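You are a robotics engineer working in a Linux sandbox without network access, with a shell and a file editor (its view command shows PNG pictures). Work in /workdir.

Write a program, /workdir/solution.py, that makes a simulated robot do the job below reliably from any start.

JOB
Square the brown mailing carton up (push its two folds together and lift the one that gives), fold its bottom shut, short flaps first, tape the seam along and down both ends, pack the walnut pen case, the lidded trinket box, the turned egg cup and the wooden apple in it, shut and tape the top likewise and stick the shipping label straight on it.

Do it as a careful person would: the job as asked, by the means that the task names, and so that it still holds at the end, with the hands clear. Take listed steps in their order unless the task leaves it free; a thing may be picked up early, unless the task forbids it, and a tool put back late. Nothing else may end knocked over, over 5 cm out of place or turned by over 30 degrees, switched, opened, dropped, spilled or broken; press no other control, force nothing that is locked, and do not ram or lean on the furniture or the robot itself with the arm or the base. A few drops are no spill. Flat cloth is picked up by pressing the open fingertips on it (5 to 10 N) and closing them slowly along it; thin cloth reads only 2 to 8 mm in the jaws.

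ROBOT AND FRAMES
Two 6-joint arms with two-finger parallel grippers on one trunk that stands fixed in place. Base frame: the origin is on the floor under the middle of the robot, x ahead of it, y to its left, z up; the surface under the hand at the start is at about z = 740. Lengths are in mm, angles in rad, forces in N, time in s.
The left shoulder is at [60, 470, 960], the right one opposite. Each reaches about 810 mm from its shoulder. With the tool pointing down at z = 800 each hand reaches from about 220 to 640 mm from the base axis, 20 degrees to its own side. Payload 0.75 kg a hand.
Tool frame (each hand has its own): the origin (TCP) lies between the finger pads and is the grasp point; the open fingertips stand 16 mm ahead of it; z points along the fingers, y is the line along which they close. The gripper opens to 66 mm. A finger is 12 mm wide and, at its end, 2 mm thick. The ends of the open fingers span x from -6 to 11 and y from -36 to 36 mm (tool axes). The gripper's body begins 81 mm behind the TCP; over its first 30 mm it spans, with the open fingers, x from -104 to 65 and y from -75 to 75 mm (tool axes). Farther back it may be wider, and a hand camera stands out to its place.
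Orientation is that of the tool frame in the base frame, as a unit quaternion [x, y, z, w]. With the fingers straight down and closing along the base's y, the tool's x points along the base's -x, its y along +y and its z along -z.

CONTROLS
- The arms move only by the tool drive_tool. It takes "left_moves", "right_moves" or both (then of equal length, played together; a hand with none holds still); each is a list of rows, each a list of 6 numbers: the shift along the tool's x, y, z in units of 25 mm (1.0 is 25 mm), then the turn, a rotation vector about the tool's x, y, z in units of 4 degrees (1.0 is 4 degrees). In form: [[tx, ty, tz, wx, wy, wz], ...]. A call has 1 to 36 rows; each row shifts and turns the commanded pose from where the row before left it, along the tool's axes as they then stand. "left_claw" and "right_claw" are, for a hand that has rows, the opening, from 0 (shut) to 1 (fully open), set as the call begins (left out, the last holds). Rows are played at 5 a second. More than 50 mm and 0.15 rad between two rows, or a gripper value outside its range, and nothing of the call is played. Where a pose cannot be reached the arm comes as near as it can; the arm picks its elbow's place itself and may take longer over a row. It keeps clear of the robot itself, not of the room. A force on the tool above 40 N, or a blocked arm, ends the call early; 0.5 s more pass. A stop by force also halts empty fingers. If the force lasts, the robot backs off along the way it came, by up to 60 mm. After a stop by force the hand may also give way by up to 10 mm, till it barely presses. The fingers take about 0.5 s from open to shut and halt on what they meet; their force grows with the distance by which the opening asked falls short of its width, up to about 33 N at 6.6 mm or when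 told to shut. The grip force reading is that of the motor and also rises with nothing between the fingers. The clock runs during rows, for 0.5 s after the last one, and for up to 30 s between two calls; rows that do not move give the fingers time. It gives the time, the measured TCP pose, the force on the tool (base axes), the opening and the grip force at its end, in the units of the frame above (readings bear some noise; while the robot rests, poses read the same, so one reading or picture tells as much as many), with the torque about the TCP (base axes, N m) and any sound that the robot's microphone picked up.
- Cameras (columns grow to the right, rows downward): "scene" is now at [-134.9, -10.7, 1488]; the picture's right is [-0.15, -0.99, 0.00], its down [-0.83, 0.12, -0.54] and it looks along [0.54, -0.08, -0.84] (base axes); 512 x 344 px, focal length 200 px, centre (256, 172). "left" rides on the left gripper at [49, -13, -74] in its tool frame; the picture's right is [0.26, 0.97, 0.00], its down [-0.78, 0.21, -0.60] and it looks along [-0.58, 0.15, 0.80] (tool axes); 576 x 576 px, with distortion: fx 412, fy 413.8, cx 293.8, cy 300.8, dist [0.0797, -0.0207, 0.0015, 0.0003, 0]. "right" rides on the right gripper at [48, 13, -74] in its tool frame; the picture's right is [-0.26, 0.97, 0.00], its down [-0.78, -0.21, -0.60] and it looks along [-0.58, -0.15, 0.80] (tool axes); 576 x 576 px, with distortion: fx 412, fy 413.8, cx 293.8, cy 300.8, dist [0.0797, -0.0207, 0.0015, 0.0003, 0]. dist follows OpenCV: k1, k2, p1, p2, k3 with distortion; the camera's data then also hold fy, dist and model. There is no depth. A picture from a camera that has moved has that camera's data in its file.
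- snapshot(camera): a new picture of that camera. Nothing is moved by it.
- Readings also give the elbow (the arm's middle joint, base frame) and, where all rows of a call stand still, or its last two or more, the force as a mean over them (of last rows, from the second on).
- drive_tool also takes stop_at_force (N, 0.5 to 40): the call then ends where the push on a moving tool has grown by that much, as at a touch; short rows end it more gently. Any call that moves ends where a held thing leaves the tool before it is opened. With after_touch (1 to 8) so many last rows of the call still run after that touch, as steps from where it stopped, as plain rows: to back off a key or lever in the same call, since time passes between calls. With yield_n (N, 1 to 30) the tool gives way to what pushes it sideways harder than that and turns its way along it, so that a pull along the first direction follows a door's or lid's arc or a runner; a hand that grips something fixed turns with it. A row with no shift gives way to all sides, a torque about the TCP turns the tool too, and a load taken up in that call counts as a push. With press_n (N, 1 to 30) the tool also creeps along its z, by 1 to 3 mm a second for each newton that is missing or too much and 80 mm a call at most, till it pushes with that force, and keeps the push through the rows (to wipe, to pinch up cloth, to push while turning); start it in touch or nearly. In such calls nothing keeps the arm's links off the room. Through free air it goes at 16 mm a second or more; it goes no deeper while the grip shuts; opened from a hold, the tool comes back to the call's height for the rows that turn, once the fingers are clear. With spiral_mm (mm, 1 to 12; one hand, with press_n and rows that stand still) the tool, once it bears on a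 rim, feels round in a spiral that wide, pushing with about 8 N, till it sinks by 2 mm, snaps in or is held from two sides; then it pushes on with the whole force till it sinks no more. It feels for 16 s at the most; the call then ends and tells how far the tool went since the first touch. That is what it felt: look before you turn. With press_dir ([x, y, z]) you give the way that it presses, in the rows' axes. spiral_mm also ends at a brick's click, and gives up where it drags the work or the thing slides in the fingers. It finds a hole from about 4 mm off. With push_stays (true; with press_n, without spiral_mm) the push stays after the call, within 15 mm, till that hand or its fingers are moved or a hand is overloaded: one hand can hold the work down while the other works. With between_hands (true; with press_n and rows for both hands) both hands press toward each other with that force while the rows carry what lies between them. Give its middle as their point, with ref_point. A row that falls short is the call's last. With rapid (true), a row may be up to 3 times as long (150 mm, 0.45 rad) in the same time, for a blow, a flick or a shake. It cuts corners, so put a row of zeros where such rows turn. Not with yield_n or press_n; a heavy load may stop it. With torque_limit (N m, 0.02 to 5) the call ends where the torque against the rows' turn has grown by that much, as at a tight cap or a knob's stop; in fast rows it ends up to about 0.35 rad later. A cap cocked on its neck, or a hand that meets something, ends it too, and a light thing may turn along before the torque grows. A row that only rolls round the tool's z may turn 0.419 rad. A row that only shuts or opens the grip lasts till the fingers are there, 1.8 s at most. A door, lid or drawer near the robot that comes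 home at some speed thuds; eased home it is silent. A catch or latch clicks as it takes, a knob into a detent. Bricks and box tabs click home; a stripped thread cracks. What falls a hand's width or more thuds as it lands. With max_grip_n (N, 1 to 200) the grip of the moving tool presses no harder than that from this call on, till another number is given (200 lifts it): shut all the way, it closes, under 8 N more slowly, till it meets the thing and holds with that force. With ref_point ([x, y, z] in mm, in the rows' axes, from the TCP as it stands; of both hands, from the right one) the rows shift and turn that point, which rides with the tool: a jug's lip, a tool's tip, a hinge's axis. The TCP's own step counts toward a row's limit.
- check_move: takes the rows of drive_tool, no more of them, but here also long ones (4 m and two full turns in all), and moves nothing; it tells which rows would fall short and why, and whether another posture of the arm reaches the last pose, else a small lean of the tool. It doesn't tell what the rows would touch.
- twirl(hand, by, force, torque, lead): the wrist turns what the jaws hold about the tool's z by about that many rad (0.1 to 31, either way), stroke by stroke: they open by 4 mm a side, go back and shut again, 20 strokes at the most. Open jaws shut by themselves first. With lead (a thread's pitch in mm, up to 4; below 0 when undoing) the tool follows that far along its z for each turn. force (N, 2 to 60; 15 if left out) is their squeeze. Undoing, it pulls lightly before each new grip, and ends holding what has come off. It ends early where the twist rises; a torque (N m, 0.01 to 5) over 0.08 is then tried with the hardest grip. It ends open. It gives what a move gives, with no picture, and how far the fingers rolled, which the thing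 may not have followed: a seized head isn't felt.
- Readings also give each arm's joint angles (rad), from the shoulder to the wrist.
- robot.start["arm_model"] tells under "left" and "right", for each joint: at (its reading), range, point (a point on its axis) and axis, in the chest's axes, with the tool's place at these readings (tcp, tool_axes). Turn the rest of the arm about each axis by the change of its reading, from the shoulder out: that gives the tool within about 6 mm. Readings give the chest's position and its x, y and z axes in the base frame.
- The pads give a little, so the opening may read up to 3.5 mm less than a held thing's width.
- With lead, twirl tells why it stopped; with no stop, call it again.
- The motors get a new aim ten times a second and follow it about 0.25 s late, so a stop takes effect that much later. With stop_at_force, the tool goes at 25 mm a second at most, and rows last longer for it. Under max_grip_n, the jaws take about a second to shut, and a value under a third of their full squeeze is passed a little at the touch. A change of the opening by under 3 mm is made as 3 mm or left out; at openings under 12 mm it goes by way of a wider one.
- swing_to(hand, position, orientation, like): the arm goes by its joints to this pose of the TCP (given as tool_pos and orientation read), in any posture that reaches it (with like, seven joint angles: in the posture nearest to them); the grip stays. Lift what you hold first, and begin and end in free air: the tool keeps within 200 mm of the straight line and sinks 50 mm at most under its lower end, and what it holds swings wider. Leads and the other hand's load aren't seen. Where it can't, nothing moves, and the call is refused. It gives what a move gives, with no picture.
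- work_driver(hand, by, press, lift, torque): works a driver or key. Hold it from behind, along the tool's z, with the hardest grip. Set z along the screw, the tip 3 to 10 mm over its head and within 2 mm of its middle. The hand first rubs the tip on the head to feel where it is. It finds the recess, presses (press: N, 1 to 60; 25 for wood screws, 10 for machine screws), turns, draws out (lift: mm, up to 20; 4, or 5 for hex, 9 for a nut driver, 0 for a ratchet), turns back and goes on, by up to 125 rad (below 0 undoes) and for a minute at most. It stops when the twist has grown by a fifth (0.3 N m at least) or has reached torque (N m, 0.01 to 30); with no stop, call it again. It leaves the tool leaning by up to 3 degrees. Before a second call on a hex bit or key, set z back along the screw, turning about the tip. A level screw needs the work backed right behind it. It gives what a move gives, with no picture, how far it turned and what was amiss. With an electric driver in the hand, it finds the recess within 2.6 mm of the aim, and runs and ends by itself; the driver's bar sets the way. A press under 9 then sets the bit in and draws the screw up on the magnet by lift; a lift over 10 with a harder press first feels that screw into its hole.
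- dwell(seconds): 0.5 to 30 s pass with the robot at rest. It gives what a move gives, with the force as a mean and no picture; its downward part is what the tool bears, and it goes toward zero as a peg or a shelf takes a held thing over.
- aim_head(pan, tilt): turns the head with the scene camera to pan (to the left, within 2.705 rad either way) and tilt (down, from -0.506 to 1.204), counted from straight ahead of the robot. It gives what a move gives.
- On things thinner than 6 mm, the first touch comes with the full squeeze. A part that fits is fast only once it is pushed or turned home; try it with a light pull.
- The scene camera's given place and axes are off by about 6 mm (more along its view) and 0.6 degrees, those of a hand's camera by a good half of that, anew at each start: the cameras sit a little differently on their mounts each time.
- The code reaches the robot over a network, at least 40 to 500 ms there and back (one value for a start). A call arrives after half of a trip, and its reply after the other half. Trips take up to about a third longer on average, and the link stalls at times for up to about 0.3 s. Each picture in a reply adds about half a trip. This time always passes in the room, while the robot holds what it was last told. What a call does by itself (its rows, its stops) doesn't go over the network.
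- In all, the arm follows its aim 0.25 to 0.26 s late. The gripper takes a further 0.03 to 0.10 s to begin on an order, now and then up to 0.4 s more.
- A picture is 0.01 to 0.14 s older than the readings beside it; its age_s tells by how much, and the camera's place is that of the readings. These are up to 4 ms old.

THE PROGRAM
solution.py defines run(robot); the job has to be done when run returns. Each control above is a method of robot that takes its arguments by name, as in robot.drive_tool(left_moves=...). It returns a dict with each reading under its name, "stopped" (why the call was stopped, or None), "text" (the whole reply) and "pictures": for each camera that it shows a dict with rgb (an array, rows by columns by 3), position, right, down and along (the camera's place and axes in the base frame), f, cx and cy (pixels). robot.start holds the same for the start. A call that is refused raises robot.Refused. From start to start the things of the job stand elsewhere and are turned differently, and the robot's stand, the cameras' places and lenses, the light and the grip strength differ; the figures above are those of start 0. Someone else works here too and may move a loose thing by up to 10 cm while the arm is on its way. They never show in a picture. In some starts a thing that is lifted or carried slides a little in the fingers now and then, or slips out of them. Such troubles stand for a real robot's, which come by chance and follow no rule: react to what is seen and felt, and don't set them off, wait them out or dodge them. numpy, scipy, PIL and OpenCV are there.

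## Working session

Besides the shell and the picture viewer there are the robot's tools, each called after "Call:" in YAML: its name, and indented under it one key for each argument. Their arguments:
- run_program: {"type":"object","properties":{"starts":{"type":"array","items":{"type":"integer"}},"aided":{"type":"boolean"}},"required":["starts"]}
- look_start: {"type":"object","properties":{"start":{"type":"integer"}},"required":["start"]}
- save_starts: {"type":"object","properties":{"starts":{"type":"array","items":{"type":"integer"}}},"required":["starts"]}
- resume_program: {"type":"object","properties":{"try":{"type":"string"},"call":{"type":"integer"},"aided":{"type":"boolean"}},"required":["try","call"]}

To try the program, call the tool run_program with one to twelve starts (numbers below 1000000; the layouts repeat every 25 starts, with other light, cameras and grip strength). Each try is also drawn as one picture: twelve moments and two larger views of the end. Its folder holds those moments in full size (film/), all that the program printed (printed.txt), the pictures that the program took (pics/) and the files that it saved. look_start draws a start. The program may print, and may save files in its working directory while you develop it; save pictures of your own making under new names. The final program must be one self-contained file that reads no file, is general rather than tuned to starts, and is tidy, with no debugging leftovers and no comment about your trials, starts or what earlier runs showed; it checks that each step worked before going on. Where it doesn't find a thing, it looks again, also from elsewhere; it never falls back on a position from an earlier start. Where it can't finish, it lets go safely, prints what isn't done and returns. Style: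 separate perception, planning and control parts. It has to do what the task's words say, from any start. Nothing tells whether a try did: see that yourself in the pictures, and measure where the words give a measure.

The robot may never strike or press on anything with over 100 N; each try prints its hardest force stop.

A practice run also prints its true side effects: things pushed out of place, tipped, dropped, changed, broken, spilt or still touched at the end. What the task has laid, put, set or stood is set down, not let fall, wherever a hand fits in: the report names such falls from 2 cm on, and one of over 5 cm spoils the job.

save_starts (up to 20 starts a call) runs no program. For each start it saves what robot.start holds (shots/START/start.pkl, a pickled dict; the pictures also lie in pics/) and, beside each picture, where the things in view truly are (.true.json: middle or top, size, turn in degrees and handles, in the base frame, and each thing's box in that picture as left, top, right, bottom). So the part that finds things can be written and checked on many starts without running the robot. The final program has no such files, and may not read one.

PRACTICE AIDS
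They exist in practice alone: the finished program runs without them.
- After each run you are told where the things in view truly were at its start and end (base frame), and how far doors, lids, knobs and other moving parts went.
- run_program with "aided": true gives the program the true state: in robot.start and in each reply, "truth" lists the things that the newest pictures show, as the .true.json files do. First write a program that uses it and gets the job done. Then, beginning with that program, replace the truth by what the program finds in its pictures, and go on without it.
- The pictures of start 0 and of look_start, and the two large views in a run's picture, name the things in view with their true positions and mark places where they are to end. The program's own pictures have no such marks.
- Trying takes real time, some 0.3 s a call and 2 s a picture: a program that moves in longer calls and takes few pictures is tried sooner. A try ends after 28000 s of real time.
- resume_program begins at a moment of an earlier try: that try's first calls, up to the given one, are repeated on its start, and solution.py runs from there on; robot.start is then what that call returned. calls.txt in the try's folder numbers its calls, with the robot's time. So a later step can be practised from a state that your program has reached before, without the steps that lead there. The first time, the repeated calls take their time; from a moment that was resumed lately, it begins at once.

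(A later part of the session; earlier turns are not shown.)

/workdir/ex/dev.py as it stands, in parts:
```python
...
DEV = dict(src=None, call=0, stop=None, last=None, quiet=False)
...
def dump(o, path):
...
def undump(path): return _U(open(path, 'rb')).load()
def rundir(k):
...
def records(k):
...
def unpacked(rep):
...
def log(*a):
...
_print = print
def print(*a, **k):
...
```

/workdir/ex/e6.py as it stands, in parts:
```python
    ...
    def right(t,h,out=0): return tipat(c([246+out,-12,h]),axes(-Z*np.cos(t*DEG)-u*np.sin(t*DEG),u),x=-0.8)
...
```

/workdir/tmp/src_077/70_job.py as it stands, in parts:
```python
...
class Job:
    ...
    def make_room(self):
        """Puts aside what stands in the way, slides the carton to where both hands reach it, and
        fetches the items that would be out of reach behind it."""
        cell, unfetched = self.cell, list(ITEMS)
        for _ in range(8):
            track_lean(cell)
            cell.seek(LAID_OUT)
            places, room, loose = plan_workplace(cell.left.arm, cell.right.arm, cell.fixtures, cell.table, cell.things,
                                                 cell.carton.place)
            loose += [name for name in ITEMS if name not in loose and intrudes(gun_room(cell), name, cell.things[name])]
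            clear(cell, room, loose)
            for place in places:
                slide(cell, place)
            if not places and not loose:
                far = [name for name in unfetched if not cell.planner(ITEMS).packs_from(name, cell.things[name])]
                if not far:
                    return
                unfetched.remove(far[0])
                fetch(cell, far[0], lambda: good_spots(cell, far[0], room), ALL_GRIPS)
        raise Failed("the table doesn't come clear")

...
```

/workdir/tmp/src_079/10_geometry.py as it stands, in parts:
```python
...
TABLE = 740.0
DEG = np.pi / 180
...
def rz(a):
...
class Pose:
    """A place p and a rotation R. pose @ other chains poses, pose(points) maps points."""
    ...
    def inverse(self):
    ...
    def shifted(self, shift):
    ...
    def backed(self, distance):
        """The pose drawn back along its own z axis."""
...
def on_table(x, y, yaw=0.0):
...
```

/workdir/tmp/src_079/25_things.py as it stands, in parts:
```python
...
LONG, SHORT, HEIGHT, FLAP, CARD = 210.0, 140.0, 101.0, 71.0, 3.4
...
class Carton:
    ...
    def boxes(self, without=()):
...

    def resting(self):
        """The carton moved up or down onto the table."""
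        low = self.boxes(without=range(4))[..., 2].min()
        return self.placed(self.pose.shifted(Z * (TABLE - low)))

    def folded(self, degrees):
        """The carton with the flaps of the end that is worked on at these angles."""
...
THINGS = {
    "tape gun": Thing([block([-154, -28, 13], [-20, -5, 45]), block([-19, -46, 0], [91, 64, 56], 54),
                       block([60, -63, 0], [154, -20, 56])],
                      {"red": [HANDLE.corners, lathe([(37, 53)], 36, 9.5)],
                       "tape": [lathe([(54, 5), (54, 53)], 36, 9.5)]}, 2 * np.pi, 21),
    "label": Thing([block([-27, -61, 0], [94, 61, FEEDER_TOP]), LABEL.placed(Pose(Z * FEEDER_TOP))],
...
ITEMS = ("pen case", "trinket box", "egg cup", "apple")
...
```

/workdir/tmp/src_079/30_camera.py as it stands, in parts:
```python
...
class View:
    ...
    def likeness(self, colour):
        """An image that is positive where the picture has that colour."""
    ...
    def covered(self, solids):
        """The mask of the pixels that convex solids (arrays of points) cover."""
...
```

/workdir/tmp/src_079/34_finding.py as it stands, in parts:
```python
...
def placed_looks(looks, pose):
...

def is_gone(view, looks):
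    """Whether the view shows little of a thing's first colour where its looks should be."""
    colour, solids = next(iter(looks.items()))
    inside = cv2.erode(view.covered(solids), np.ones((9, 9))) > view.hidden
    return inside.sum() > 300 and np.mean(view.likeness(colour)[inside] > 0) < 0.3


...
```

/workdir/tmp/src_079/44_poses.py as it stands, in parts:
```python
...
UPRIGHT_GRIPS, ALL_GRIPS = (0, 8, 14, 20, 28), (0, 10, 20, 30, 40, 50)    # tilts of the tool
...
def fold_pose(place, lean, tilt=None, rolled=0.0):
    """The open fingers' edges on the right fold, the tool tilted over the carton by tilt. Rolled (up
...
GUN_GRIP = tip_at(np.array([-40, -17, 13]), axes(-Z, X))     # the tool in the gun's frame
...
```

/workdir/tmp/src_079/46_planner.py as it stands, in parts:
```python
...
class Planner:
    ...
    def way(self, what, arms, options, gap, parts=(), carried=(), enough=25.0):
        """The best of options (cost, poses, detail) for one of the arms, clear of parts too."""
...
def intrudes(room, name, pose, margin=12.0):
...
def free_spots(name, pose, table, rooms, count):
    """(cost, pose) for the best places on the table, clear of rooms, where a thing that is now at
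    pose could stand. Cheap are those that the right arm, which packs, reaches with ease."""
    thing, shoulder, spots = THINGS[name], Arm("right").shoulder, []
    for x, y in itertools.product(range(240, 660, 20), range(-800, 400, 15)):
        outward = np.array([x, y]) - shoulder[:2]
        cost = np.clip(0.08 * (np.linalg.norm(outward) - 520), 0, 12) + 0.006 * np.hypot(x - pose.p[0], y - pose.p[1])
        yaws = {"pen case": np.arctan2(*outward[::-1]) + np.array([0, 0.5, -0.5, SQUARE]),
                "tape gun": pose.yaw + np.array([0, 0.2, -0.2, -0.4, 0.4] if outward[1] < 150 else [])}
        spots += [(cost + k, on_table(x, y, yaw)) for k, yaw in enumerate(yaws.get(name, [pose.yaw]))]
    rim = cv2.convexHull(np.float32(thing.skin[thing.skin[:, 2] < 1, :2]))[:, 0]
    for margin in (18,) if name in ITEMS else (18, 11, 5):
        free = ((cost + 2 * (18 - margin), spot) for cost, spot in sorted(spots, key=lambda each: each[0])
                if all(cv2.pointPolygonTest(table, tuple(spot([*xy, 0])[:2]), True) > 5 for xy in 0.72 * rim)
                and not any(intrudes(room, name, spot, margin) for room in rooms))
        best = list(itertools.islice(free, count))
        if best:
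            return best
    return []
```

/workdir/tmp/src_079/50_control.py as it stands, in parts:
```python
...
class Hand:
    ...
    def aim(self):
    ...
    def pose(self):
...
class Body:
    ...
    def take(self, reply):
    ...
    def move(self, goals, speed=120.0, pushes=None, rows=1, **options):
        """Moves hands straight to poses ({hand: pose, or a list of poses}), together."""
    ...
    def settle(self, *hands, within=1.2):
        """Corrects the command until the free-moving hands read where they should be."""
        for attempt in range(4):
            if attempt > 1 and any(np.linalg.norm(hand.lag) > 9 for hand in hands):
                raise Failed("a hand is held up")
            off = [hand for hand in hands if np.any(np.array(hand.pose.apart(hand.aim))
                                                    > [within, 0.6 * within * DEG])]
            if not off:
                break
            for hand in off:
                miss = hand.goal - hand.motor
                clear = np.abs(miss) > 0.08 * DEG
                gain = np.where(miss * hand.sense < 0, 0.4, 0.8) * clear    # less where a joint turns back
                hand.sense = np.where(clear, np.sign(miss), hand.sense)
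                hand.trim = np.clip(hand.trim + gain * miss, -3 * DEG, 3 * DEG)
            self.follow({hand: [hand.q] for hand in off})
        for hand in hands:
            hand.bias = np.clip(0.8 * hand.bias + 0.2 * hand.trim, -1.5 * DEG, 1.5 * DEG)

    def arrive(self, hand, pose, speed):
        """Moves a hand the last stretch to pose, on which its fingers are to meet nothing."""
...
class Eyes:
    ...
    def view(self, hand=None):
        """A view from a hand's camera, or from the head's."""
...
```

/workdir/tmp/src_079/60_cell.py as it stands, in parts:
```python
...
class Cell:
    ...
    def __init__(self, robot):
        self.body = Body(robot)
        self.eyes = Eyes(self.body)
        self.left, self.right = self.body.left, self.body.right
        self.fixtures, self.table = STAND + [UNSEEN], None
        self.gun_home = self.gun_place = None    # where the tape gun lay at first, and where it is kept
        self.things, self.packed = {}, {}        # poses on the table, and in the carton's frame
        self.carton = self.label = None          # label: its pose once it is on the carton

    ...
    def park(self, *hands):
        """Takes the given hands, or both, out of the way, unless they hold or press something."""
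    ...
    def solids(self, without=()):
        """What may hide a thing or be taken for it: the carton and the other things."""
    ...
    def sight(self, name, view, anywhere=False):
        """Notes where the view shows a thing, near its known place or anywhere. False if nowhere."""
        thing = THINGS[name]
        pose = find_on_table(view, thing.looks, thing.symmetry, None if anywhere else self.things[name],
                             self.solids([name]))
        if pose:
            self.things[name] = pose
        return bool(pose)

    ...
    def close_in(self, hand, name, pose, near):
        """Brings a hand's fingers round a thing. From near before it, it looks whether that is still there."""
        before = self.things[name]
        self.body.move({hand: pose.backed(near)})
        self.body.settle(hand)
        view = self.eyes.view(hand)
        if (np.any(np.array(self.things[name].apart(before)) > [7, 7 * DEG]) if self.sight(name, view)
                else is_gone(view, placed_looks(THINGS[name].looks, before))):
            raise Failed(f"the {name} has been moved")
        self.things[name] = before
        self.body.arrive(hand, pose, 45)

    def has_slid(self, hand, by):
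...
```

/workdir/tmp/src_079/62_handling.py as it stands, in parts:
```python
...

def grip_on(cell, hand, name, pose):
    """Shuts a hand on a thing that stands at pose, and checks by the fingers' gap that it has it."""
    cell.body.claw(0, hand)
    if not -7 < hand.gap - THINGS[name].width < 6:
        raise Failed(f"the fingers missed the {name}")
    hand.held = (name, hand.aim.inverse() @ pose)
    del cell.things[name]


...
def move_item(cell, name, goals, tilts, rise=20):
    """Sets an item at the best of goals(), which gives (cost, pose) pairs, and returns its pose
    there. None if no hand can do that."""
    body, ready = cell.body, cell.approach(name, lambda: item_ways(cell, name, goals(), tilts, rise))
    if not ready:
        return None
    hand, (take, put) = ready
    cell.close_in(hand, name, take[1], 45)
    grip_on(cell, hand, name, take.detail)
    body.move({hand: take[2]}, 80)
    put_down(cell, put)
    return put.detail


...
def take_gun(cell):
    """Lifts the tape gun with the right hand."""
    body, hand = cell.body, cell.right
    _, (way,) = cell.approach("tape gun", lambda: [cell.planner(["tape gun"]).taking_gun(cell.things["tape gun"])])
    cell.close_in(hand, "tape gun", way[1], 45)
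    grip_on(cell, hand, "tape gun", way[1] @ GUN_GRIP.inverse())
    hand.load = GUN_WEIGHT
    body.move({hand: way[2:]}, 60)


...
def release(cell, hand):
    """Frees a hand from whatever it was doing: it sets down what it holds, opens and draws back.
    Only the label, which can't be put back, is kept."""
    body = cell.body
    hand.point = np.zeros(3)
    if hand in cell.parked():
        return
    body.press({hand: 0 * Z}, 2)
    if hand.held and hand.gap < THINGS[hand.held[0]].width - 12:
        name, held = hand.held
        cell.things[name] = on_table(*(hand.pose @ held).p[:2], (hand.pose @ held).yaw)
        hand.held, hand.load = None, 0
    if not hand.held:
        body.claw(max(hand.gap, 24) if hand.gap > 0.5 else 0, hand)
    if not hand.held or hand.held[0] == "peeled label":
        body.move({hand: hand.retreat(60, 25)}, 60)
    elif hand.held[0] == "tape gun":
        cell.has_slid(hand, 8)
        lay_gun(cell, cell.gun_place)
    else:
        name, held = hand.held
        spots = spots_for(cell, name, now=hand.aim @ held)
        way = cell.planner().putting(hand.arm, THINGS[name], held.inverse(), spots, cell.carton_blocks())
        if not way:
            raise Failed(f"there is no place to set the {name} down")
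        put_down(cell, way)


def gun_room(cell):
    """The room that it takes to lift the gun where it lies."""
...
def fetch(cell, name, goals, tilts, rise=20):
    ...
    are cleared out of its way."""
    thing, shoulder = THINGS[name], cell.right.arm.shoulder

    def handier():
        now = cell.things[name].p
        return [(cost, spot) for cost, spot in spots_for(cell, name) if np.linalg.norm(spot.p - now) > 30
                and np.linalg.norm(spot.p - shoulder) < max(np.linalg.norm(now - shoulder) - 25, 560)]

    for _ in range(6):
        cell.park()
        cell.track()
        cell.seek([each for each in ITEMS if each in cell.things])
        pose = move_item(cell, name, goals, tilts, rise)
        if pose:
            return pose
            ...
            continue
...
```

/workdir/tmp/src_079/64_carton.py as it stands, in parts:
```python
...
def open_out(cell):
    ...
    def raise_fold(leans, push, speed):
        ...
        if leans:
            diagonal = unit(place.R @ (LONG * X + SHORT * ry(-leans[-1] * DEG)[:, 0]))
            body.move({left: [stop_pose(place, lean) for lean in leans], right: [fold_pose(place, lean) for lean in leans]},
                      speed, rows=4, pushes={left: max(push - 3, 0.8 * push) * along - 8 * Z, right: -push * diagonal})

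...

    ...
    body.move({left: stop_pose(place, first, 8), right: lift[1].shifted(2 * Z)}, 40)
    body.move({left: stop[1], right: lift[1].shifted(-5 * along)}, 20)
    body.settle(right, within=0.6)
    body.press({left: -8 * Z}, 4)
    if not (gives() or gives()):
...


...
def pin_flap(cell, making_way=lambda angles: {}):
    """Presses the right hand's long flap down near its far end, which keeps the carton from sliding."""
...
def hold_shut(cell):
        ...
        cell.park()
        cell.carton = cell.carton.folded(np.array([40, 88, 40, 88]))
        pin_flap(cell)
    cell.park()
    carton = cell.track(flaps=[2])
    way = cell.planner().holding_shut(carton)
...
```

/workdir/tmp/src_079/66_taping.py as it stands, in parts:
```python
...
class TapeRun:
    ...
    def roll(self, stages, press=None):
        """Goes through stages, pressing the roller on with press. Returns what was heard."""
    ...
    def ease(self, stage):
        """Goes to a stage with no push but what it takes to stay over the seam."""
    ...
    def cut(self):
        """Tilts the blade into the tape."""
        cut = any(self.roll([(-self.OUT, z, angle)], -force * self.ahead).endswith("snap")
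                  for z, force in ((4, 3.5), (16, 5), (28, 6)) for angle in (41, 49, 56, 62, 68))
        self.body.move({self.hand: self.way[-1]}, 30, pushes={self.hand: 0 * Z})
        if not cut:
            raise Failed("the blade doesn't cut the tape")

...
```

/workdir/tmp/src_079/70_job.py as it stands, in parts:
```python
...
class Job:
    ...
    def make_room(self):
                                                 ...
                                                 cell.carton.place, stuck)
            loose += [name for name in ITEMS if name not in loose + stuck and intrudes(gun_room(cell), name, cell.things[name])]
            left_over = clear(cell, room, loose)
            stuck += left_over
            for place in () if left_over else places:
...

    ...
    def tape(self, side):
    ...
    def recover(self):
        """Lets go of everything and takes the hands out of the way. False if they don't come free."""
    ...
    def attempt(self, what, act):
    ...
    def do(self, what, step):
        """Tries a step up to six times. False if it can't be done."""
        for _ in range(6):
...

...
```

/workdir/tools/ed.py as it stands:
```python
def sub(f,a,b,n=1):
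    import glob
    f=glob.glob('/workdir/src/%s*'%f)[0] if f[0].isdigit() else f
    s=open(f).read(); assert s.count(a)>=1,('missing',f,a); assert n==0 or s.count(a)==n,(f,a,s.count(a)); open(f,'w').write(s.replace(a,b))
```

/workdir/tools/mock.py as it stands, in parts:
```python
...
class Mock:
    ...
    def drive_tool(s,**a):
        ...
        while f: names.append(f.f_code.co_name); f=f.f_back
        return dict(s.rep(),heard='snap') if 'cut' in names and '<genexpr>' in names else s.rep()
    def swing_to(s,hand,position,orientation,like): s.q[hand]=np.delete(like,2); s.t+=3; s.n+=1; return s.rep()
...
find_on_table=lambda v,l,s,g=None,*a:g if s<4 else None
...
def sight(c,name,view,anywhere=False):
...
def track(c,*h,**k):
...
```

```bash
cd /workdir && grep -n -B3 -A3 "GONE True" runs/079_*/log.txt | cut -c1-200; sed -n 1,125p src/30_camera.py; tools/go.sh "stop=1"
```

```text
runs/079_start59/log.txt-95-71 t161 settle:2023<close_in:2240 | r [406.  116.4 797.3] lag [-0.2 -0.5  1. ] F [ 2  4 -5] push [0. 0. 0.] gap 66.1
runs/079_start59/log.txt-96-72 snap right btf=0 bw=178 fbf=0 ftf=0 lbf=0 ltf=0 lw=2
runs/079_start59/log.txt-97-72 SIGHT trinket box right False [432.2 142.3] 0  0.0s
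runs/079_start59/log.txt:98:72 GONE True
runs/079_start59/log.txt-99-72 PRINT Trouble with the step 'make room': the trinket box has been moved.
runs/079_start59/log.txt-100-72   at attempt:3132 > make_room:3073 > clear:2438 > <genexpr>:2438 > put_aside:2419 > <genexpr>:2419 > move_item:2312 > close_in:2244
runs/079_start59/log.txt-101-72 PRINT failed at call 72
# ======================================================================================
# Perception: cameras and outlines
# ======================================================================================


class View:
    """A picture with the pose of its camera (x right, y down, z along the view). gains balance
    the camera's colours; hidden marks the pixels that aren't to be trusted."""

    def __init__(self, picture, hand=None, motor=None, gains=1.0):
        self.rgb = np.asarray(picture["rgb"])
        self.hand, self.motor = hand, motor
        u, _, v = np.linalg.svd(np.column_stack([picture[k] for k in ("right", "down", "along")]))
        self.pose = Pose(picture["position"], u @ v)
        self.focal = np.array([picture["f"], picture.get("fy", picture["f"])], float)
        self.centre = np.array([picture["cx"], picture["cy"]]) - 0.5
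        self.dist = np.array(picture.get("dist", np.zeros(5)), float)
        self.size = np.array(self.rgb.shape[1::-1])
        self.hidden = np.zeros(self.rgb.shape[:2], np.uint8)
        self.balance(gains)

    def balance(self, gains):
        self.smooth = cv2.GaussianBlur((self.rgb * gains).astype(np.float32), (0, 0), 0.7)
        red, green, blue = cv2.split(self.smooth)
        total = red + green + blue + 20
        self.warmth, self.greenness = (red - blue) / total, (green - (red + blue) / 2) / total
        self.brightness = total / 395

    def likeness(self, colour):
        """An image that is positive where the picture has that colour."""
        warm, green, bright = self.warmth, self.greenness, self.brightness
        return {"card": lambda: (warm - 0.075) / 0.1,
                "table": lambda: -(warm + 0.02) / 0.04,
                "red": lambda: np.minimum((-green - 0.07) / 0.08, (warm - 0.14) / 0.1),
                "tape": lambda: np.minimum((warm - 0.2) / 0.08, (green + 0.3) / 0.1),
                "purple": lambda: np.minimum((-green - 0.04) / 0.04, (0.2 - warm) / 0.06),
                "orange": lambda: np.minimum((warm - 0.15) / 0.1, (green + 0.08) / 0.04),
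                "walnut": lambda: np.minimum((warm - 0.03) / 0.08, (green + 0.05) / 0.03),
                "pale": lambda: np.minimum.reduce([(warm - 0.035) / 0.05, (0.2 - warm) / 0.05,
                                                   (green + 0.02) / 0.03, (bright - 0.6) / 0.2]),
                "white": lambda: np.minimum((bright - 1.15) / 0.5, (0.1 - warm) / 0.05)}[colour]()

    def hide(self, balls):
        """Marks what balls (x, y, z, radius) cover as hidden."""
        local = (balls[:, :3] - self.pose.p) @ self.pose.R
        distance = np.linalg.norm(local, axis=1)
        ahead = local[:, 2] > 0.35 * distance
        radii = self.focal[0] * balls[ahead, 3] * distance[ahead] / local[ahead, 2] ** 2 + 2
        for pixel, radius in zip(self.project(balls[ahead, :3]), radii):
            cv2.circle(self.hidden, tuple(np.round(pixel).astype(int).tolist()), int(radius), 1, -1)

    def hide_fingers(self, tool, gap):
        """Marks the fingers of the hand that carries the camera as hidden."""
        for side in (-1, 1):
            pixels = self.project(tool((FINGER + Y * gap / 2) * [1, side, 1]))
            self.hidden |= filled(self.hidden.shape, [pixels])

    def project(self, points, pose=None):
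        pose = pose or self.pose
        local = (np.asarray(points, float) - pose.p) @ pose.R
        xy = np.clip(local[..., :2] / np.maximum(local[..., 2:], 1.0), -3, 3)
        x, y = xy[..., 0], xy[..., 1]
        k1, k2, p1, p2, _ = self.dist
        r = np.minimum(x * x + y * y, 2.0)
        gain = 1 + k1 * r + k2 * r * r
        bent = np.stack([x * gain + 2 * p1 * x * y + p2 * (r + 2 * x * x),
                         y * gain + p1 * (r + 2 * y * y) + 2 * p2 * x * y], axis=-1)
        return bent * self.focal + self.centre

    def rays(self, pixels):
        pixels = np.asarray(pixels, float)
        flat = ((pixels - self.centre) / self.focal).reshape(-1, 1, 2)
        xy = cv2.undistortPoints(flat, np.eye(3), self.dist).reshape(pixels.shape)
        return np.concatenate([xy, np.ones_like(xy[..., :1])], axis=-1) @ self.pose.R.T

    def at_height(self, pixels, z):
        rays = self.rays(pixels)
        return self.pose.p + rays * ((z - self.pose.p[2]) / rays[..., 2:])

    def holds(self, pixels, margin=0):
        return np.all((pixels >= margin) & (pixels <= self.size - 1 - margin), axis=-1)

    def sample(self, image, pixels):
        pixels = np.asarray(pixels, np.float32)
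        grid = pixels.reshape(-1, 1, 2) if pixels.ndim == 2 else pixels
        values = cv2.remap(image, grid, None, cv2.INTER_LINEAR, borderMode=cv2.BORDER_REPLICATE)
        return values[:, 0] if pixels.ndim == 2 else values

    def covered(self, solids):
        """The mask of the pixels that convex solids (arrays of points) cover."""
        ahead = [points[self.ahead(points)] for points in solids]
        return filled(self.hidden.shape, [self.project(points) for points in ahead if len(points)])

    def ahead(self, points):
        """The indices of a solid's points that lie before the camera; of a box, all or none."""
        indices = np.flatnonzero((points - self.pose.p) @ self.pose.R[:, 2] > 20)
        return indices[:len(indices) * (len(indices) >= 8)]

    def from_above(self, image, z, low, high, cell):
        """The image as it lies on the plane at height z, rows along x, and where it is seen."""
        x, y = np.meshgrid(np.arange(low[0], high[0], cell), np.arange(low[1], high[1], cell),
                           indexing="ij")
        points = np.stack([x, y, np.full_like(x, z)], axis=-1)
        pixels = self.project(points)
        seen = self.holds(pixels) & ((points - self.pose.p) @ self.pose.R[:, 2] > 20)
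        return self.sample(image, pixels), seen & (self.sample(self.hidden, pixels) == 0)


def filled(shape, point_sets):
    """A mask with the convex hull of each set of pixels filled."""
    mask = np.zeros(shape, np.uint8)
    for pixels in point_sets:
        cv2.fillConvexPoly(mask, cv2.convexHull(np.round(pixels * 8).astype(np.int32)), 1, shift=3)
    return mask


class Outline:
    """Points on the common outline of convex solids in one view, and where the picture has
    them. Points that are hidden, or that lie in the mask avoid, are left out."""

    def __init__(self, view, solids, avoid=0):
        self.view, corners, rows, middles = view, np.concatenate(solids), [], []
        step, first = 2.5 if view.hand is None else 7.0, 0
        for points in solids:
            ahead = view.ahead(points)
```

Call:
run_program:
  starts: [53]
  aided: true

```text
start 53: the program ran to its end; ended at 5 s after 1 calls; force stops 0; side effects: none; picture: runs/080_start53/film.png
truly, at the start (base frame, mm): brown mailing carton middle [357.0, -112.0, 742.0], turned -61.0 degrees; walnut pen case middle [577.0, -130.0, 753.0], turned -55.0 degrees; brown mailing carton inside top [317.0, -133.0, 813.0], turned -61.0 degrees; lidded trinket box middle [305.0, 161.0, 761.0], turned 131.0 degrees; turned egg cup middle [545.0, -10.0, 761.0], turned -87.0 degrees; wooden apple middle [452.0, 149.0, 760.0], turned 133.0 degrees; shipping label middle [580.0, 135.0, 815.0], turned -84.0 degrees; brown mailing carton left wall middle [340.0, -81.0, 748.0], turned to 2.0 degrees (shut 90.0, open 0.0); brown mailing carton back wall middle [424.0, -235.0, 751.0], turned to 178.0 degrees (shut 90.0, open 0.0); brown mailing carton front top flap middle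 [432.0, -70.0, 742.0], turned to 0.0 degrees (shut 90.0, open 0.0); brown mailing carton left top flap middle [412.0, -41.0, 748.0], turned to 0.0 degrees (shut 90.0, open 0.0); brown mailing carton front bottom flap middle [281.0, -153.0, 742.0], turned to 0.0 degrees (shut 90.0, open 0.0); brown mailing carton back top flap middle [499.0, -193.0, 751.0], turned to 0.0 degrees (shut 90.0, open 0.0); brown mailing carton left bottom flap middle [267.0, -121.0, 748.0], turned to 0.0 degrees (shut 90.0, open 0.0); brown mailing carton back bottom flap middle [348.0, -276.0, 751.0], turned to 0.0 degrees (shut 90.0, open 0.0); red tape gun middle [465.0, -439.0, 769.0], turned 29.0 degrees
truly, at the end (base frame, mm): brown mailing carton middle [357.0, -112.0, 742.0], turned -61.0 degrees; walnut pen case middle [577.0, -130.0, 753.0], turned -55.0 degrees; brown mailing carton inside top [317.0, -133.0, 813.0], turned -61.0 degrees; lidded trinket box middle [305.0, 161.0, 761.0], turned 131.0 degrees; turned egg cup middle [545.0, -10.0, 761.0], turned -87.0 degrees; wooden apple middle [452.0, 149.0, 760.0], turned 133.0 degrees; shipping label middle [580.0, 135.0, 815.0], turned -84.0 degrees
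truly, parts that move: brown mailing carton left wall turns from 90 (shut) to 0 (open) degrees: 2 at the start, 2 to 2 on the way, 2 at the end; brown mailing carton back wall turns from 90 (shut) to 0 (open) degrees: 178 at the start, 178 to 178 on the way, 178 at the end; brown mailing carton front top flap turns from 90 (shut) to 0 (open) degrees: 0 at the start, 0 to 0 on the way, 0 at the end; brown mailing carton left top flap turns from 90 (shut) to 0 (open) degrees: 0 at the start, 0 to 0 on the way, 0 at the end; brown mailing carton front bottom flap turns from 90 (shut) to 0 (open) degrees: 0 at the start, 0 to 0 on the way, 0 at the end; brown mailing carton back top flap turns from 90 (shut) to 0 (open) degrees: 0 at the start, 0 to 0 on the way, 0 at the end; brown mailing carton left bottom flap turns from 90 (shut) to 0 (open) degrees: 0 at the start, 0 to 0 on the way, 0 at the end; brown mailing carton back bottom flap turns from 90 (shut) to 0 (open) degrees: 0 at the start, 0 to 0 on the way, 0 at the end
ended at call 1
```

```bash
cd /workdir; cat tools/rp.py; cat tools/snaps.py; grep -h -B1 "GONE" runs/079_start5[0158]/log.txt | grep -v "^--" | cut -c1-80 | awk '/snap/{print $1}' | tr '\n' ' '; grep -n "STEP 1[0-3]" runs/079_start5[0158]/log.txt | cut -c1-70
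```

```text
"""offline replay: exec this, then replay(run, call[, frm]) -> JOB, VIEWS{n: view}, STATE{n: (things, carton)}. old=True uses the run's own code"""
import glob,os,sys,copy
os.makedirs('/workdir/tmp/rp',exist_ok=True); os.chdir('/workdir/tmp/rp'); sys.path.append('/workdir/tools'); from mont import mont
SRC=os.environ.get('OLD')
exec(compile(open(glob.glob('/workdir/runs/%03d_*/solution.py'%int(SRC.split('_')[0]))[0]).read().split('\nDEV.update')[0] if SRC else ''.join(open(f).read() for f in sorted(glob.glob('/workdir/src/*.py'))+['/workdir/ex/dev.py']),'/workdir/solution.py','exec'))
VIEWS,STATE={},{}
def _v(r,t,e,*a): VIEWS[TAP.n]=r; STATE[TAP.n]=(dict(JOB.cell.things),copy.deepcopy(JOB.cell.carton),dict(TAP.T)) if 'JOB' in globals() else None
wrap_(Eyes,'view',_v)
class Dead:
    class Refused(Exception): pass
    def __getattr__(s,k): raise Ended
def replay(src,call,frm=None):
    DEV.update(tries=9,src=src,call=call,frm=call if frm is None else frm); run(Dead())
def draw(view,solids=(),col=(0,255,0),im=None,hidden=True,crop=None,z=None):
    z=z or (1 if view.hand else 3)
    if im is None:
        im=(255*(view.rgb[...,::-1]/255.)**.7).astype(np.uint8).copy()
        if hidden: im[view.hidden>0,2]=np.minimum(im[view.hidden>0,2].astype(int)+40,255)
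        im=cv2.resize(im,None,fx=z,fy=z,interpolation=cv2.INTER_CUBIC)
    for s in solids:
        if np.min((s-view.pose.p)@view.pose.R[:,2])>20: cv2.polylines(im,[cv2.convexHull((((view.project(thickened(s))+.5)*z-.5)*8).astype(np.int32))],True,col,1,cv2.LINE_AA,3)
    return im
def around(im,view,p,r,z=None):
    z=z or (1 if view.hand else 3); u,v=(view.project(p)*z).astype(int); im=cv2.copyMakeBorder(im,r,r,r,r,0); return im[v:v+2*r,u:u+2*r]
def out(ims,cols=3,scale=1): mont(ims,'/workdir/tmp/m.png',cols,scale)
"""snaps.py scale cols run:call ... -> tmp/m.png"""
import sys
A=sys.argv[1:]
exec(open('/workdir/tools/rp.py').read())
ims=[];C={}
for a in A[2:]:
    r,n=a.split(':'); R=C.setdefault(r,None) or records(r); C[r]=R
    name,a,rep=R[int(n)]
    im=unpacked(rep)['pictures'][a['camera']]['rgb'][...,::-1]
    if a['camera']=='scene': im=cv2.resize(im[40:232,160:352],(576,576))
    im=np.ascontiguousarray((255*(im/255.)**.8).astype(np.uint8)); cv2.putText(im,r+':'+n,(4,24),0,.8,(255,255,255),2); ims.append(im)
out(ims,int(A[1]),float(A[0]))
581 603 632 658 621 651 676 703 543 570 602 626 561 586 615 639 runs/079_start50/log.txt:714:581 STEP 10 pack the trinket box t992
runs/079_start50/log.txt:746:603 STEP 11 pack the egg cup t1029
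runs/079_start50/log.txt:782:632 STEP 12 pack the apple t1077
runs/079_start50/log.txt:816:658 STEP 13 raise the flaps t1116
runs/079_start51/log.txt:785:621 STEP 10 pack the trinket box t1090
runs/079_start51/log.txt:824:651 STEP 11 pack the egg cup t1141
runs/079_start51/log.txt:858:676 STEP 12 pack the apple t1179
runs/079_start51/log.txt:893:703 STEP 13 raise the flaps t1220
runs/079_start55/log.txt:652:543 STEP 10 pack the trinket box t990
runs/079_start55/log.txt:689:570 STEP 11 pack the egg cup t1033
runs/079_start55/log.txt:730:602 STEP 12 pack the apple t1078
runs/079_start55/log.txt:762:626 STEP 13 raise the flaps t1119
runs/079_start58/log.txt:673:561 STEP 10 pack the trinket box t875
runs/079_start58/log.txt:708:586 STEP 11 pack the egg cup t921
runs/079_start58/log.txt:744:615 STEP 12 pack the apple t967
runs/079_start58/log.txt:776:639 STEP 13 raise the flaps t1002
```

```bash
cd /workdir && grep "snap" runs/079_start53/log.txt | awk '$1>118 && $1<150' | cut -c1-30 | tr '\n' ' '; python3 tools/snaps.py 0.55 4 79_50:581 79_50:603 79_50:632 79_50:658 79_58:561 79_58:586 79_58:615 79_58:639 79_53:122 79_53:123 79_53:124 79_53:130 2>&1 | tail -3
```

```text
122 snap scene  123 snap left  124 snap right  125 snap scene  126 snap scene  129 snap right bbf=0 btf=0 bw= 134 snap left bbf=0 btf=0 bw=1 137 snap right bbf=0 btf=0 bw= 142 snap left bbf=0 btf=0 bw=1 147 snap right bbf=0 btf=0 bw=     im=unpacked(rep)['pictures'][a['camera']]['rgb'][...,::-1]
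                                 ~^^^^^^^^^^
KeyError: 'camera'
```

```bash
cd /workdir && python3 tools/snaps.py 0.55 4 79_50:581 79_50:603 79_50:632 79_50:658 79_58:561 79_58:586 79_58:615 79_58:639 79_53:122 79_53:129 79_53:134 79_53:142 2>&1 | tail -3
```

```text
(no output)
```

View /workdir/tmp/m.png

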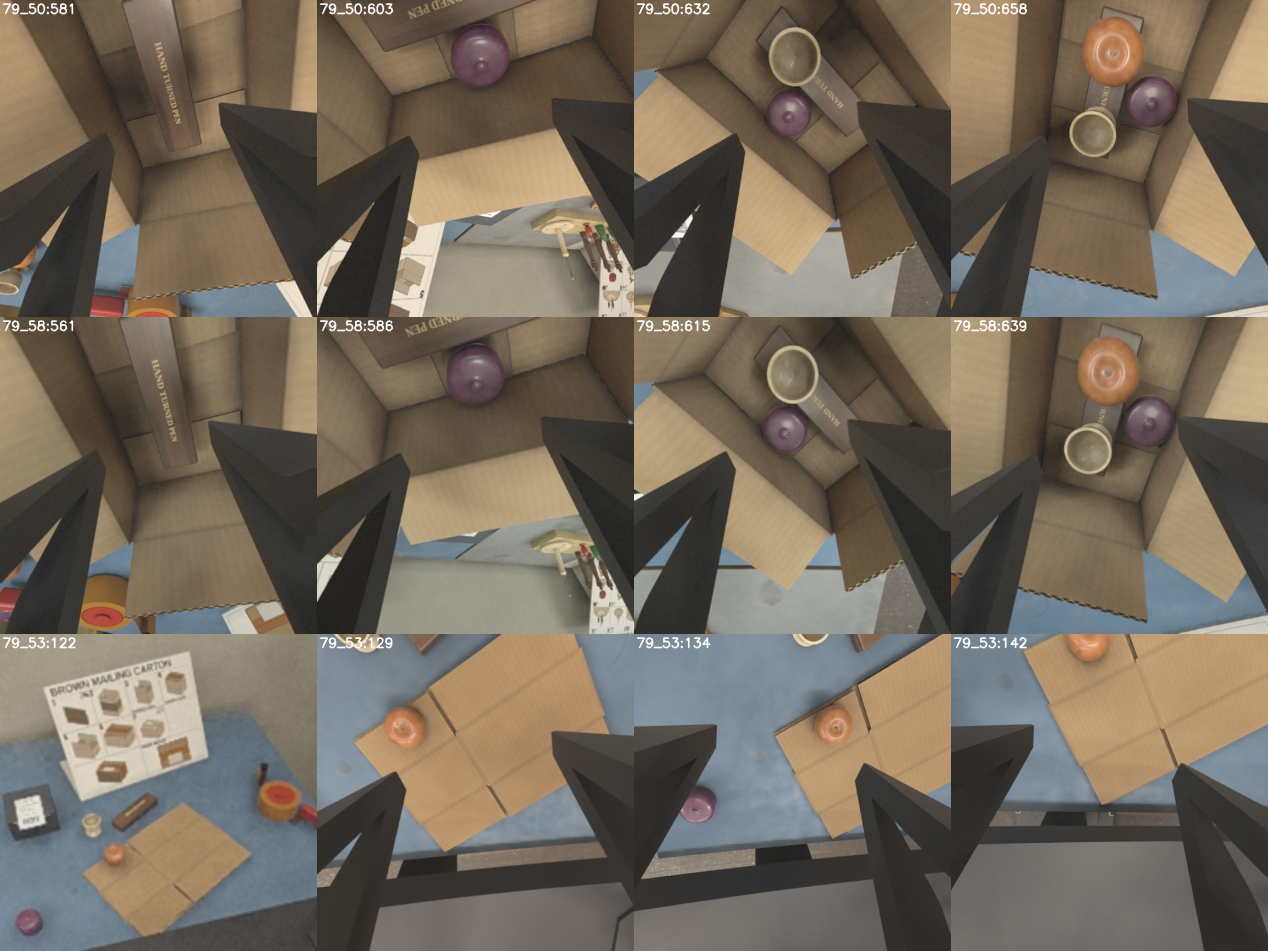

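```bash
cd /workdir && grep -n -A12 "def colour_gains" src/32_calibration.py; cat > tmp/c1.py <<'EOF'
exec(open('/workdir/tools/rp.py').read())
import re
DATA=[]
for st in (50,51,52,55,56,58,59,60,61,65,72):
    d=rundir('79_%d'%st); R=records('79_%d'%st)
    cks=sorted(glob.glob(d+'/ck_1[0-3]_*.pkl'))
    for f in cks:
        n=int(f.split('_')[-1][:-4]); DEV['quiet']=True
        class R0:
            class Refused(Exception): pass
            def snapshot(s,camera): return unpacked(R[n][2])
        TAP=R0()
        what,job,T,W,t=undump(f); cell=job.cell
        name=list(cell.packed)[-1]; hand=cell.body.hands[R[n][1]['camera']]
        v=cell.eyes.view(hand)
        DATA.append((st,name,v,cell.carton,dict(cell.packed)))
dump(DATA,'/workdir/tmp/packviews.pkl')
for name in ITEMS+('card',):
    rows=[]
    for st,nm,v,carton,packed in DATA:
        sol={k:sum(placed_looks(THINGS[k].looks,carton.pose@p).values(),[]) for k,p in packed.items()}
        if name=='card':
            m=cv2.erode(v.covered(list(carton.boxes())),np.ones((15,15)))>(cv2.dilate(v.covered(sum(sol.values(),[]))|v.hidden,np.ones((25,25))))
        elif nm==name: m=cv2.erode(v.covered(sol[name]),np.ones((13,13)))>v.hidden
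        else: continue
        rows.append([np.percentile(im[m],[10,50,90]) for im in (v.warmth,v.greenness,v.brightness,v.greenness/np.maximum(v.warmth,.03))])
    rows=np.array(rows); np.set_printoptions(precision=3)
    _print(name); _print(' mean',rows.mean(0).round(3).tolist()); _print(' sd',rows.std(0).round(3).tolist())
EOF
python3 tmp/c1.py
```

```text
8:def colour_gains(views, flat):
9-    """The gains that give the flat carton its known colour in a camera's views."""
10-    spots = flat([[x, y, 8] for x in range(-80, 221, 20) for y in range(-100, 101, 20)])
11-    colours = []
12-    for view in views:
13-        pixels = view.project(spots)
14-        pixels = pixels[view.holds(pixels) & (view.sample(view.hidden, pixels) == 0)]
15-        if len(pixels):
16-            colours.append(view.sample(view.rgb.astype(np.float32), pixels))
17-    return CARD_COLOUR / np.median(np.concatenate(colours), axis=0)
18-
19-
20-def head_error(view, flat):Traceback (most recent call last):
  File "/workdir/tmp/c1.py", line 15, in <module>
    v=cell.eyes.view(hand)
  File "/workdir/solution.py", line 3251, in w
    after(r, time.process_time() - t, *a, **k); return r
    ~~~~~^^^^^^^^^^^^^^^^^^^^^^^^^^^^^^^^^^^^^
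  File "<string>", line 7, in _v
AttributeError: 'R0' object has no attribute 'n'
```

```bash
cd /workdir && sed -i 's/^        class R0:$/        class R0:\n            n=0/' tmp/c1.py && python3 tmp/c1.py
```

```text
pen case
 mean [[0.096, 0.123, 0.158], [-0.014, -0.009, 0.0], [0.507, 0.622, 0.799], [-0.103, -0.074, 0.003]]
 sd [[0.007, 0.012, 0.012], [0.002, 0.002, 0.003], [0.053, 0.047, 0.072], [0.011, 0.014, 0.021]]
trinket box
 mean [[0.065, 0.082, 0.098], [-0.097, -0.076, -0.037], [0.362, 0.533, 0.713], [-1.147, -0.918, -0.548]]
 sd [[0.004, 0.003, 0.004], [0.004, 0.004, 0.007], [0.044, 0.04, 0.05], [0.068, 0.056, 0.139]]
egg cup
 mean [[0.113, 0.141, 0.163], [0.011, 0.016, 0.02], [0.499, 0.717, 0.984], [0.08, 0.118, 0.142]]
 sd [[0.002, 0.003, 0.006], [0.003, 0.001, 0.002], [0.042, 0.058, 0.133], [0.026, 0.011, 0.013]]
apple
 mean [[0.197, 0.282, 0.322], [-0.039, -0.033, -0.025], [0.717, 0.875, 1.075], [-0.144, -0.123, -0.102]]
 sd [[0.007, 0.004, 0.004], [0.002, 0.001, 0.002], [0.127, 0.077, 0.092], [0.005, 0.004, 0.003]]
card
 mean [[0.148, 0.167, 0.185], [-0.002, 0.005, 0.009], [0.393, 0.629, 1.01], [-0.011, 0.029, 0.054]]
 sd [[0.005, 0.005, 0.01], [0.002, 0.002, 0.001], [0.047, 0.072, 0.113], [0.012, 0.011, 0.009]]
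```

```bash
cd /workdir && cat > tmp/e1.py <<'EOF'
import sys; sys.path.insert(0,'tools')
from ed import sub
# items on card
sub('30','''        """An image that is positive where the picture has that colour."""
        warm, green, bright = self.warmth, self.greenness, self.brightness
''','''        """An image that is positive where the picture has that colour. Wood "on card" is told from that by its hue."""
        warm, green, bright = self.warmth, self.greenness, self.brightness
        if colour.endswith(" on card"):
            hue = green - 0.075 * warm if colour.startswith("pale") else -green - 0.03 * warm
            return np.minimum(self.likeness(colour.split()[0]), cv2.GaussianBlur(hue, (0, 0), 1.5 if self.hand else 0.5) / 0.007)
''')
sub('34','''def is_gone(view, looks):''','''def find_on_card(view, thing, guess, others):
    """The pose of a thing that has fallen onto the flat carton or into the open one, or None."""
    looks = {f"{colour} on card": solids for colour, solids in placed_looks(thing.looks, Pose(3 * CARD * Z)).items()}
    pose = find_on_table(view, looks, thing.symmetry, guess and on_table(*guess.p[:2], guess.yaw), others)
    return pose and pose.shifted(3 * CARD * Z)


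def is_gone(view, looks):''')
sub('60','''        thing = THINGS[name]
        pose = find_on_table(view, thing.looks, thing.symmetry, None if anywhere else self.things[name],
                             self.solids([name]))
        if pose:
''','''        thing, guess = THINGS[name], None if anywhere else self.things[name]
        pose = find_on_table(view, thing.looks, thing.symmetry, guess and on_table(*guess.p[:2], guess.yaw), self.solids([name]))
        if not pose and name in self.fallen:
            pose = find_on_card(view, thing, guess, self.solids([name, "carton"]))
            pose = pose if pose and self.carton.covers(pose.p) else None
        if pose:
''')
sub('60','''        self.carton = self.label = None ''','''        self.fallen = set()                      # the items that have slipped out of the fingers
        self.carton = self.label = None ''')
sub('25','''    def resting(self):''','''    def covers(self, point):
        """Whether a point lies within the carton's outline, as seen from above."""
        outline = cv2.convexHull(np.float32(self.boxes().reshape(-1, 3)[:, :2]))
        return cv2.pointPolygonTest(outline, tuple(point[:2]), False) >= 0

    def resting(self):''')
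sub('62','''        hand.held, hand.load = None, 0
''','''        hand.held, hand.load = None, 0
        cell.fallen |= {name} & set(ITEMS)
''')
sub('70','''            loose += [name for name in ITEMS if name not in loose + stuck and intrudes(gun_room(cell), name, cell.things[name])]
''','''            loose += [name for name in ITEMS if name not in loose + stuck
                      and (intrudes(gun_room(cell), name, cell.things[name]) or cell.carton.covers(cell.things[name].p))]
''')
# parking away from the edge
sub('46','''    pose could stand. Cheap are those that the right arm, which packs, reaches with ease."""''',
'''    pose could stand. Cheap are those that the right arm, which packs, reaches with ease, and for what
    may roll, those far from the table's edge."""''')
sub('46','''        yaws = {"pen case":''','''        if not thing.symmetry:
            cost += 0.06 * max(0, 130 - cv2.pointPolygonTest(table, (x, y), True))
        yaws = {"pen case":''')
# close_in
sub('60','''        """Brings a hand's fingers round a thing. From near before it, it looks whether that is still there."""''',
'''        """Brings a hand's fingers round a thing. From near before it, it looks whether that is still there,
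        and follows it if it is a little off."""''')
sub('60','''> [7, 7 * DEG]) if self.sight(name, view)''','''> [14, 7 * DEG]) if self.sight(name, view)''')
sub('60','''        self.things[name] = before
        self.body.arrive(hand, pose, 45)
''','''        shift = (self.things[name].p - before.p) * [1, 1, 0]
        if np.linalg.norm(shift) > 6:
            pose = pose.shifted(shift)
            self.body.move({hand: pose.backed(near)}, 60)
        self.body.arrive(hand, pose, 45)
''')
sub('62','''def grip_on(cell, hand, name, pose):
    """Shuts a hand on a thing that stands at pose, and checks by the fingers' gap that it has it."""''','''def grip_on(cell, hand, name, grip):
    """Shuts a hand, which has the pose grip on a thing, and checks by the fingers' gap that it has it."""''')
sub('62','''    hand.held = (name, hand.aim.inverse() @ pose)''','''    hand.held = (name, grip.inverse())''')
sub('62','''grip_on(cell, hand, name, take.detail)''','''grip_on(cell, hand, name, take.detail.inverse() @ take[1])''')
sub('62','''grip_on(cell, hand, "tape gun", way[1] @ GUN_GRIP.inverse())''','''grip_on(cell, hand, "tape gun", GUN_GRIP)''')
# re-entry
sub('64','''        cell.carton = cell.carton.folded(np.array([40, 88, 40, 88]))
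        pin_flap(cell)
''','''        cell.carton = cell.carton.folded(np.array([40, 88, 40, 88]))
        cell.track(flaps=[0, 2])
        pin_flap(cell)
''')
# cut
sub('66','''        """Tilts the blade into the tape."""
        cut = any(self.roll([(-self.OUT, z, angle)], -force * self.ahead).endswith("snap")
                  for z, force in ((4, 3.5), (16, 5), (28, 6)) for angle in (41, 49, 56, 62, 68))
        self.body.move({self.hand: self.way[-1]}, 30, pushes={self.hand: 0 * Z})
        if not cut:
''','''        """Tilts the blade into the tape, and draws the gun away."""
        for (z, force), angle in itertools.product(((4, 3.5), (16, 5), (28, 6)), (41, 49, 56, 62, 68)):
            if self.roll([(-self.OUT, z, angle)], -force * self.ahead).endswith("snap"):
                break
        self.body.move({self.hand: self.way[-1]}, 30, pushes={self.hand: 0 * Z})
        if not self.body.sounds.endswith("snap"):
''')
# squaring
sub('64','''    body.move({left: stop[1], right: lift[1].shifted(-5 * along)}, 20)
    body.settle(right, within=0.6)
''','''    free = right.force[2]
    for _ in range(4):    # higher and higher, till the right fingertips don't drag on the table
        body.move({left: stop[1], right: fold_pose(place, first).shifted(3 * along)}, 20)
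        if right.force[2] - free < 7:
            break
        place = place.shifted(1.2 * Z)
    body.settle(right, within=0.6)
''')
sub('50','''            if attempt > 1 and any(np.linalg.norm(hand.lag) > 9 for hand in hands):
''','''            if any(attempt > 1 and np.linalg.norm(hand.lag) > 9 or np.linalg.norm(hand.force) > 28 for hand in hands):
''')
sub('70','''Tries a step up to six times.''','''Tries a step up to eight times.''')
sub('70','''        for _ in range(6):
            if self.attempt(what, step):''','''        for _ in range(8):
            if self.attempt(what, step):''')
EOF
python3 tmp/e1.py; grep -n "'<genexpr>' in names" tools/mock.py; sed -i "s/if 'cut' in names and '<genexpr>' in names else s.rep()/if 'cut' in names else s.rep()/" tools/mock.py; python3 - <<'EOF'
import glob,re,collections
c=collections.Counter()
for f in glob.glob('/workdir/runs/07[6-9]_*/log.txt'):
    for l in open(f):
        if 'heard' in l: c[l.split('TEXT')[1].strip()]+=1
print(c)
# the force readings during settle in free air
import numpy as np
F=[]
for f in glob.glob('/workdir/runs/07[89]_*/log.txt'):
    for l in open(f):
        if ' settle:' in l:
            for m in re.findall(r'F \[([^\]]*)\]',l): F.append((np.linalg.norm([float(x) for x in m.split()]),f.split('/')[-2],l.split()[0],l.split()[2]))
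F.sort(reverse=True); print(len(F)); print([(round(a),b,c,d[12:]) for a,b,c,d in F[:30]])
EOF
```

```text
31:        return dict(s.rep(),heard='snap') if 'cut' in names and '<genexpr>' in names else s.rep()
Counter({'heard: rip': 952, 'heard: snap': 74, 'heard: snap, rip': 12, 'heard: rip, rip': 2, 'heard: rip, snap': 1})
2992
[(38, '079_start65', '176', 'open_out:2559'), (35, '079_start52', '202', 'open_out:2559'), (32, '079_start65', '210', 'open_out:2559'), (31, '079_start52', '200', 'open_out:2559'), (30, '079_start52', '237', 'open_out:2559'), (30, '079_start52', '201', 'open_out:2559'), (29, '079_start52', '238', 'open_out:2559'), (29, '079_start65', '175', 'open_out:2559'), (28, '079_start65', '174', 'open_out:2559'), (26, '079_start65', '209', 'open_out:2559'), (26, '079_start65', '242', 'open_out:2559'), (25, '078_start49', '206', 'open_out:2544'), (25, '079_start65', '173', 'open_out:2559'), (23, '079_start52', '628', 'stand_up:2607'), (22, '078_start49', '204', 'open_out:2544'), (22, '078_start49', '205', 'open_out:2544'), (22, '079_start65', '243', 'open_out:2559'), (21, '079_start52', '627', 'stand_up:2607'), (21, '079_start52', '236', 'open_out:2559'), (20, '079_start56', '1280', 'begin:2112'), (20, '079_start52', '235', 'open_out:2559'), (20, '079_start52', '626', 'stand_up:2607'), (19, '079_start56', '228', 'stand_up:2607'), (18, '078_start49', '203', 'open_out:2544'), (18, '079_start65', '245', 'open_out:2559'), (18, '079_start65', '244', 'open_out:2559'), (18, '079_start56', '227', 'stand_up:2607'), (17, '078_start32', '245', 'stand_up:2592'), (16, '079_start61', '277', 'stand_up:2607'), (16, '079_start52', '625', 'stand_up:2607')]
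```

```bash
cd /workdir && cat > tmp/e1.py <<'EOF'
import sys; sys.path.insert(0,'tools')
from ed import sub
sub('64','''    free = right.force[2]
    for _ in range(4):    # higher and higher, till the right fingertips don't drag on the table
        body.move({left: stop[1], right: fold_pose(place, first).shifted(3 * along)}, 20)
        if right.force[2] - free < 7:
            break
        place = place.shifted(1.2 * Z)
''','''    free = right.force[2]
    for raised in (place.shifted(up * Z) for up in (0, 1.2, 2.4, 3.6)):    # till the right fingertips clear the table
        body.move({left: stop[1], right: fold_pose(raised, first).shifted(3 * along)}, 20)
        if right.force[2] - free < 7:
            break
''')
sub('64','''right: [fold_pose(place, lean) for lean in leans]},
                      speed''','''right: [fold_pose(raised, lean) for lean in leans]},
                      speed''')
EOF
python3 tmp/e1.py; cat > tmp/c2.py <<'EOF'
exec(open('/workdir/tools/rp.py').read())
DATA=undump('/workdir/tmp/packviews.pkl'); rng=np.random.default_rng(0)
for name in ITEMS:
    out_=[]
    for st,nm,v,carton,packed in DATA:
        if nm!=name: continue
        P=carton.pose@packed[name]; th=copy.copy(THINGS[name]); th.looks=placed_looks(th.looks,Pose((P.p[2]-TABLE-3*CARD)*Z))
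        g=on_table(*(P.p[:2]+rng.normal(size=2)*25),P.yaw+rng.normal()*.3)
        r=find_on_card(v,th,g,[]); r2=r and find_on_card(v,th,r,[])
        out_.append(r and (r.p-P.p)[:2].round().tolist())
    _print(name,out_)
EOF
python3 tmp/c2.py; cat > ex/x9.py <<'EOF'
def _scatter(job):
    cell=job.cell; rng=np.random.default_rng(int(abs(cell.things['apple'].p[0])))
    cell.fallen=set()
    names=list(rng.permutation(ITEMS))[:3]; spots=[(-55,-70),(40,60),(150,-50),(170,60),(60,-40)]
    for name in map(str,names):
        place=cell.carton.place
        goals=[(k,place@Pose([x,y,12],rz(a))) for k,(x,y) in enumerate(spots) for a in (0,.8,1.6,2.4)]
        try: pose=move_item(cell,name,lambda:goals,ALL_GRIPS)
        except Failed as e:
            print('scatter',name,e); job.recover(); DEV['tries']+=1; continue
        print('scattered',name,pose and pose.p)
        if pose:
            l=place.inverse()(pose.p); spots=[s for s in spots if np.hypot(s[0]-l[0],s[1]-l[1])>95]
            cell.fallen.add(name)
    cell.park()
    for name in cell.fallen: p=cell.things[name]; cell.things[name]=on_table(*(p.p[:2]+rng.normal(size=2)*30),p.yaw+rng.normal()*.3)
_steps=Job.steps
Job.steps=lambda job:_steps(job)[:1]+[('scatter',lambda:_scatter(job))]+_steps(job)[1:]
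EOF
tools/mock.py 0 22 2>&1 | cut -c1-200 || python3 tools/mock.py 0 22 | cut -c1-200
```

```text
pen case [[-0.0, -2.0], [-1.0, 0.0], [1.0, 0.0], [-2.0, 3.0], [-1.0, -1.0], [-1.0, 1.0], [1.0, -3.0], [1.0, -1.0], [1.0, -1.0], [-1.0, 2.0], [-0.0, -2.0]]
trinket box [[4.0, 3.0], [-0.0, 0.0], [-4.0, -1.0], [5.0, 2.0], [-0.0, -2.0], [-1.0, -1.0], [5.0, 3.0], [4.0, 2.0], [4.0, 4.0], [6.0, 0.0], [5.0, 1.0]]
egg cup [None, [1.0, -2.0], [0.0, -1.0], [-2.0, -1.0], [-0.0, -0.0], [-2.0, 1.0], [3.0, 1.0], [-1.0, -2.0], [1.0, 1.0], [-0.0, -3.0], [-1.0, -0.0]]
apple [[-1.0, -1.0], [3.0, -1.0], [1.0, -1.0], [-2.0, -1.0], [-1.0, 1.0], [-1.0, -3.0], [-4.0, -2.0], [-0.0, -2.0], [0.0, -5.0], [-2.0, -2.0]]
bash: line 1307: tools/mock.py: Permission denied
```

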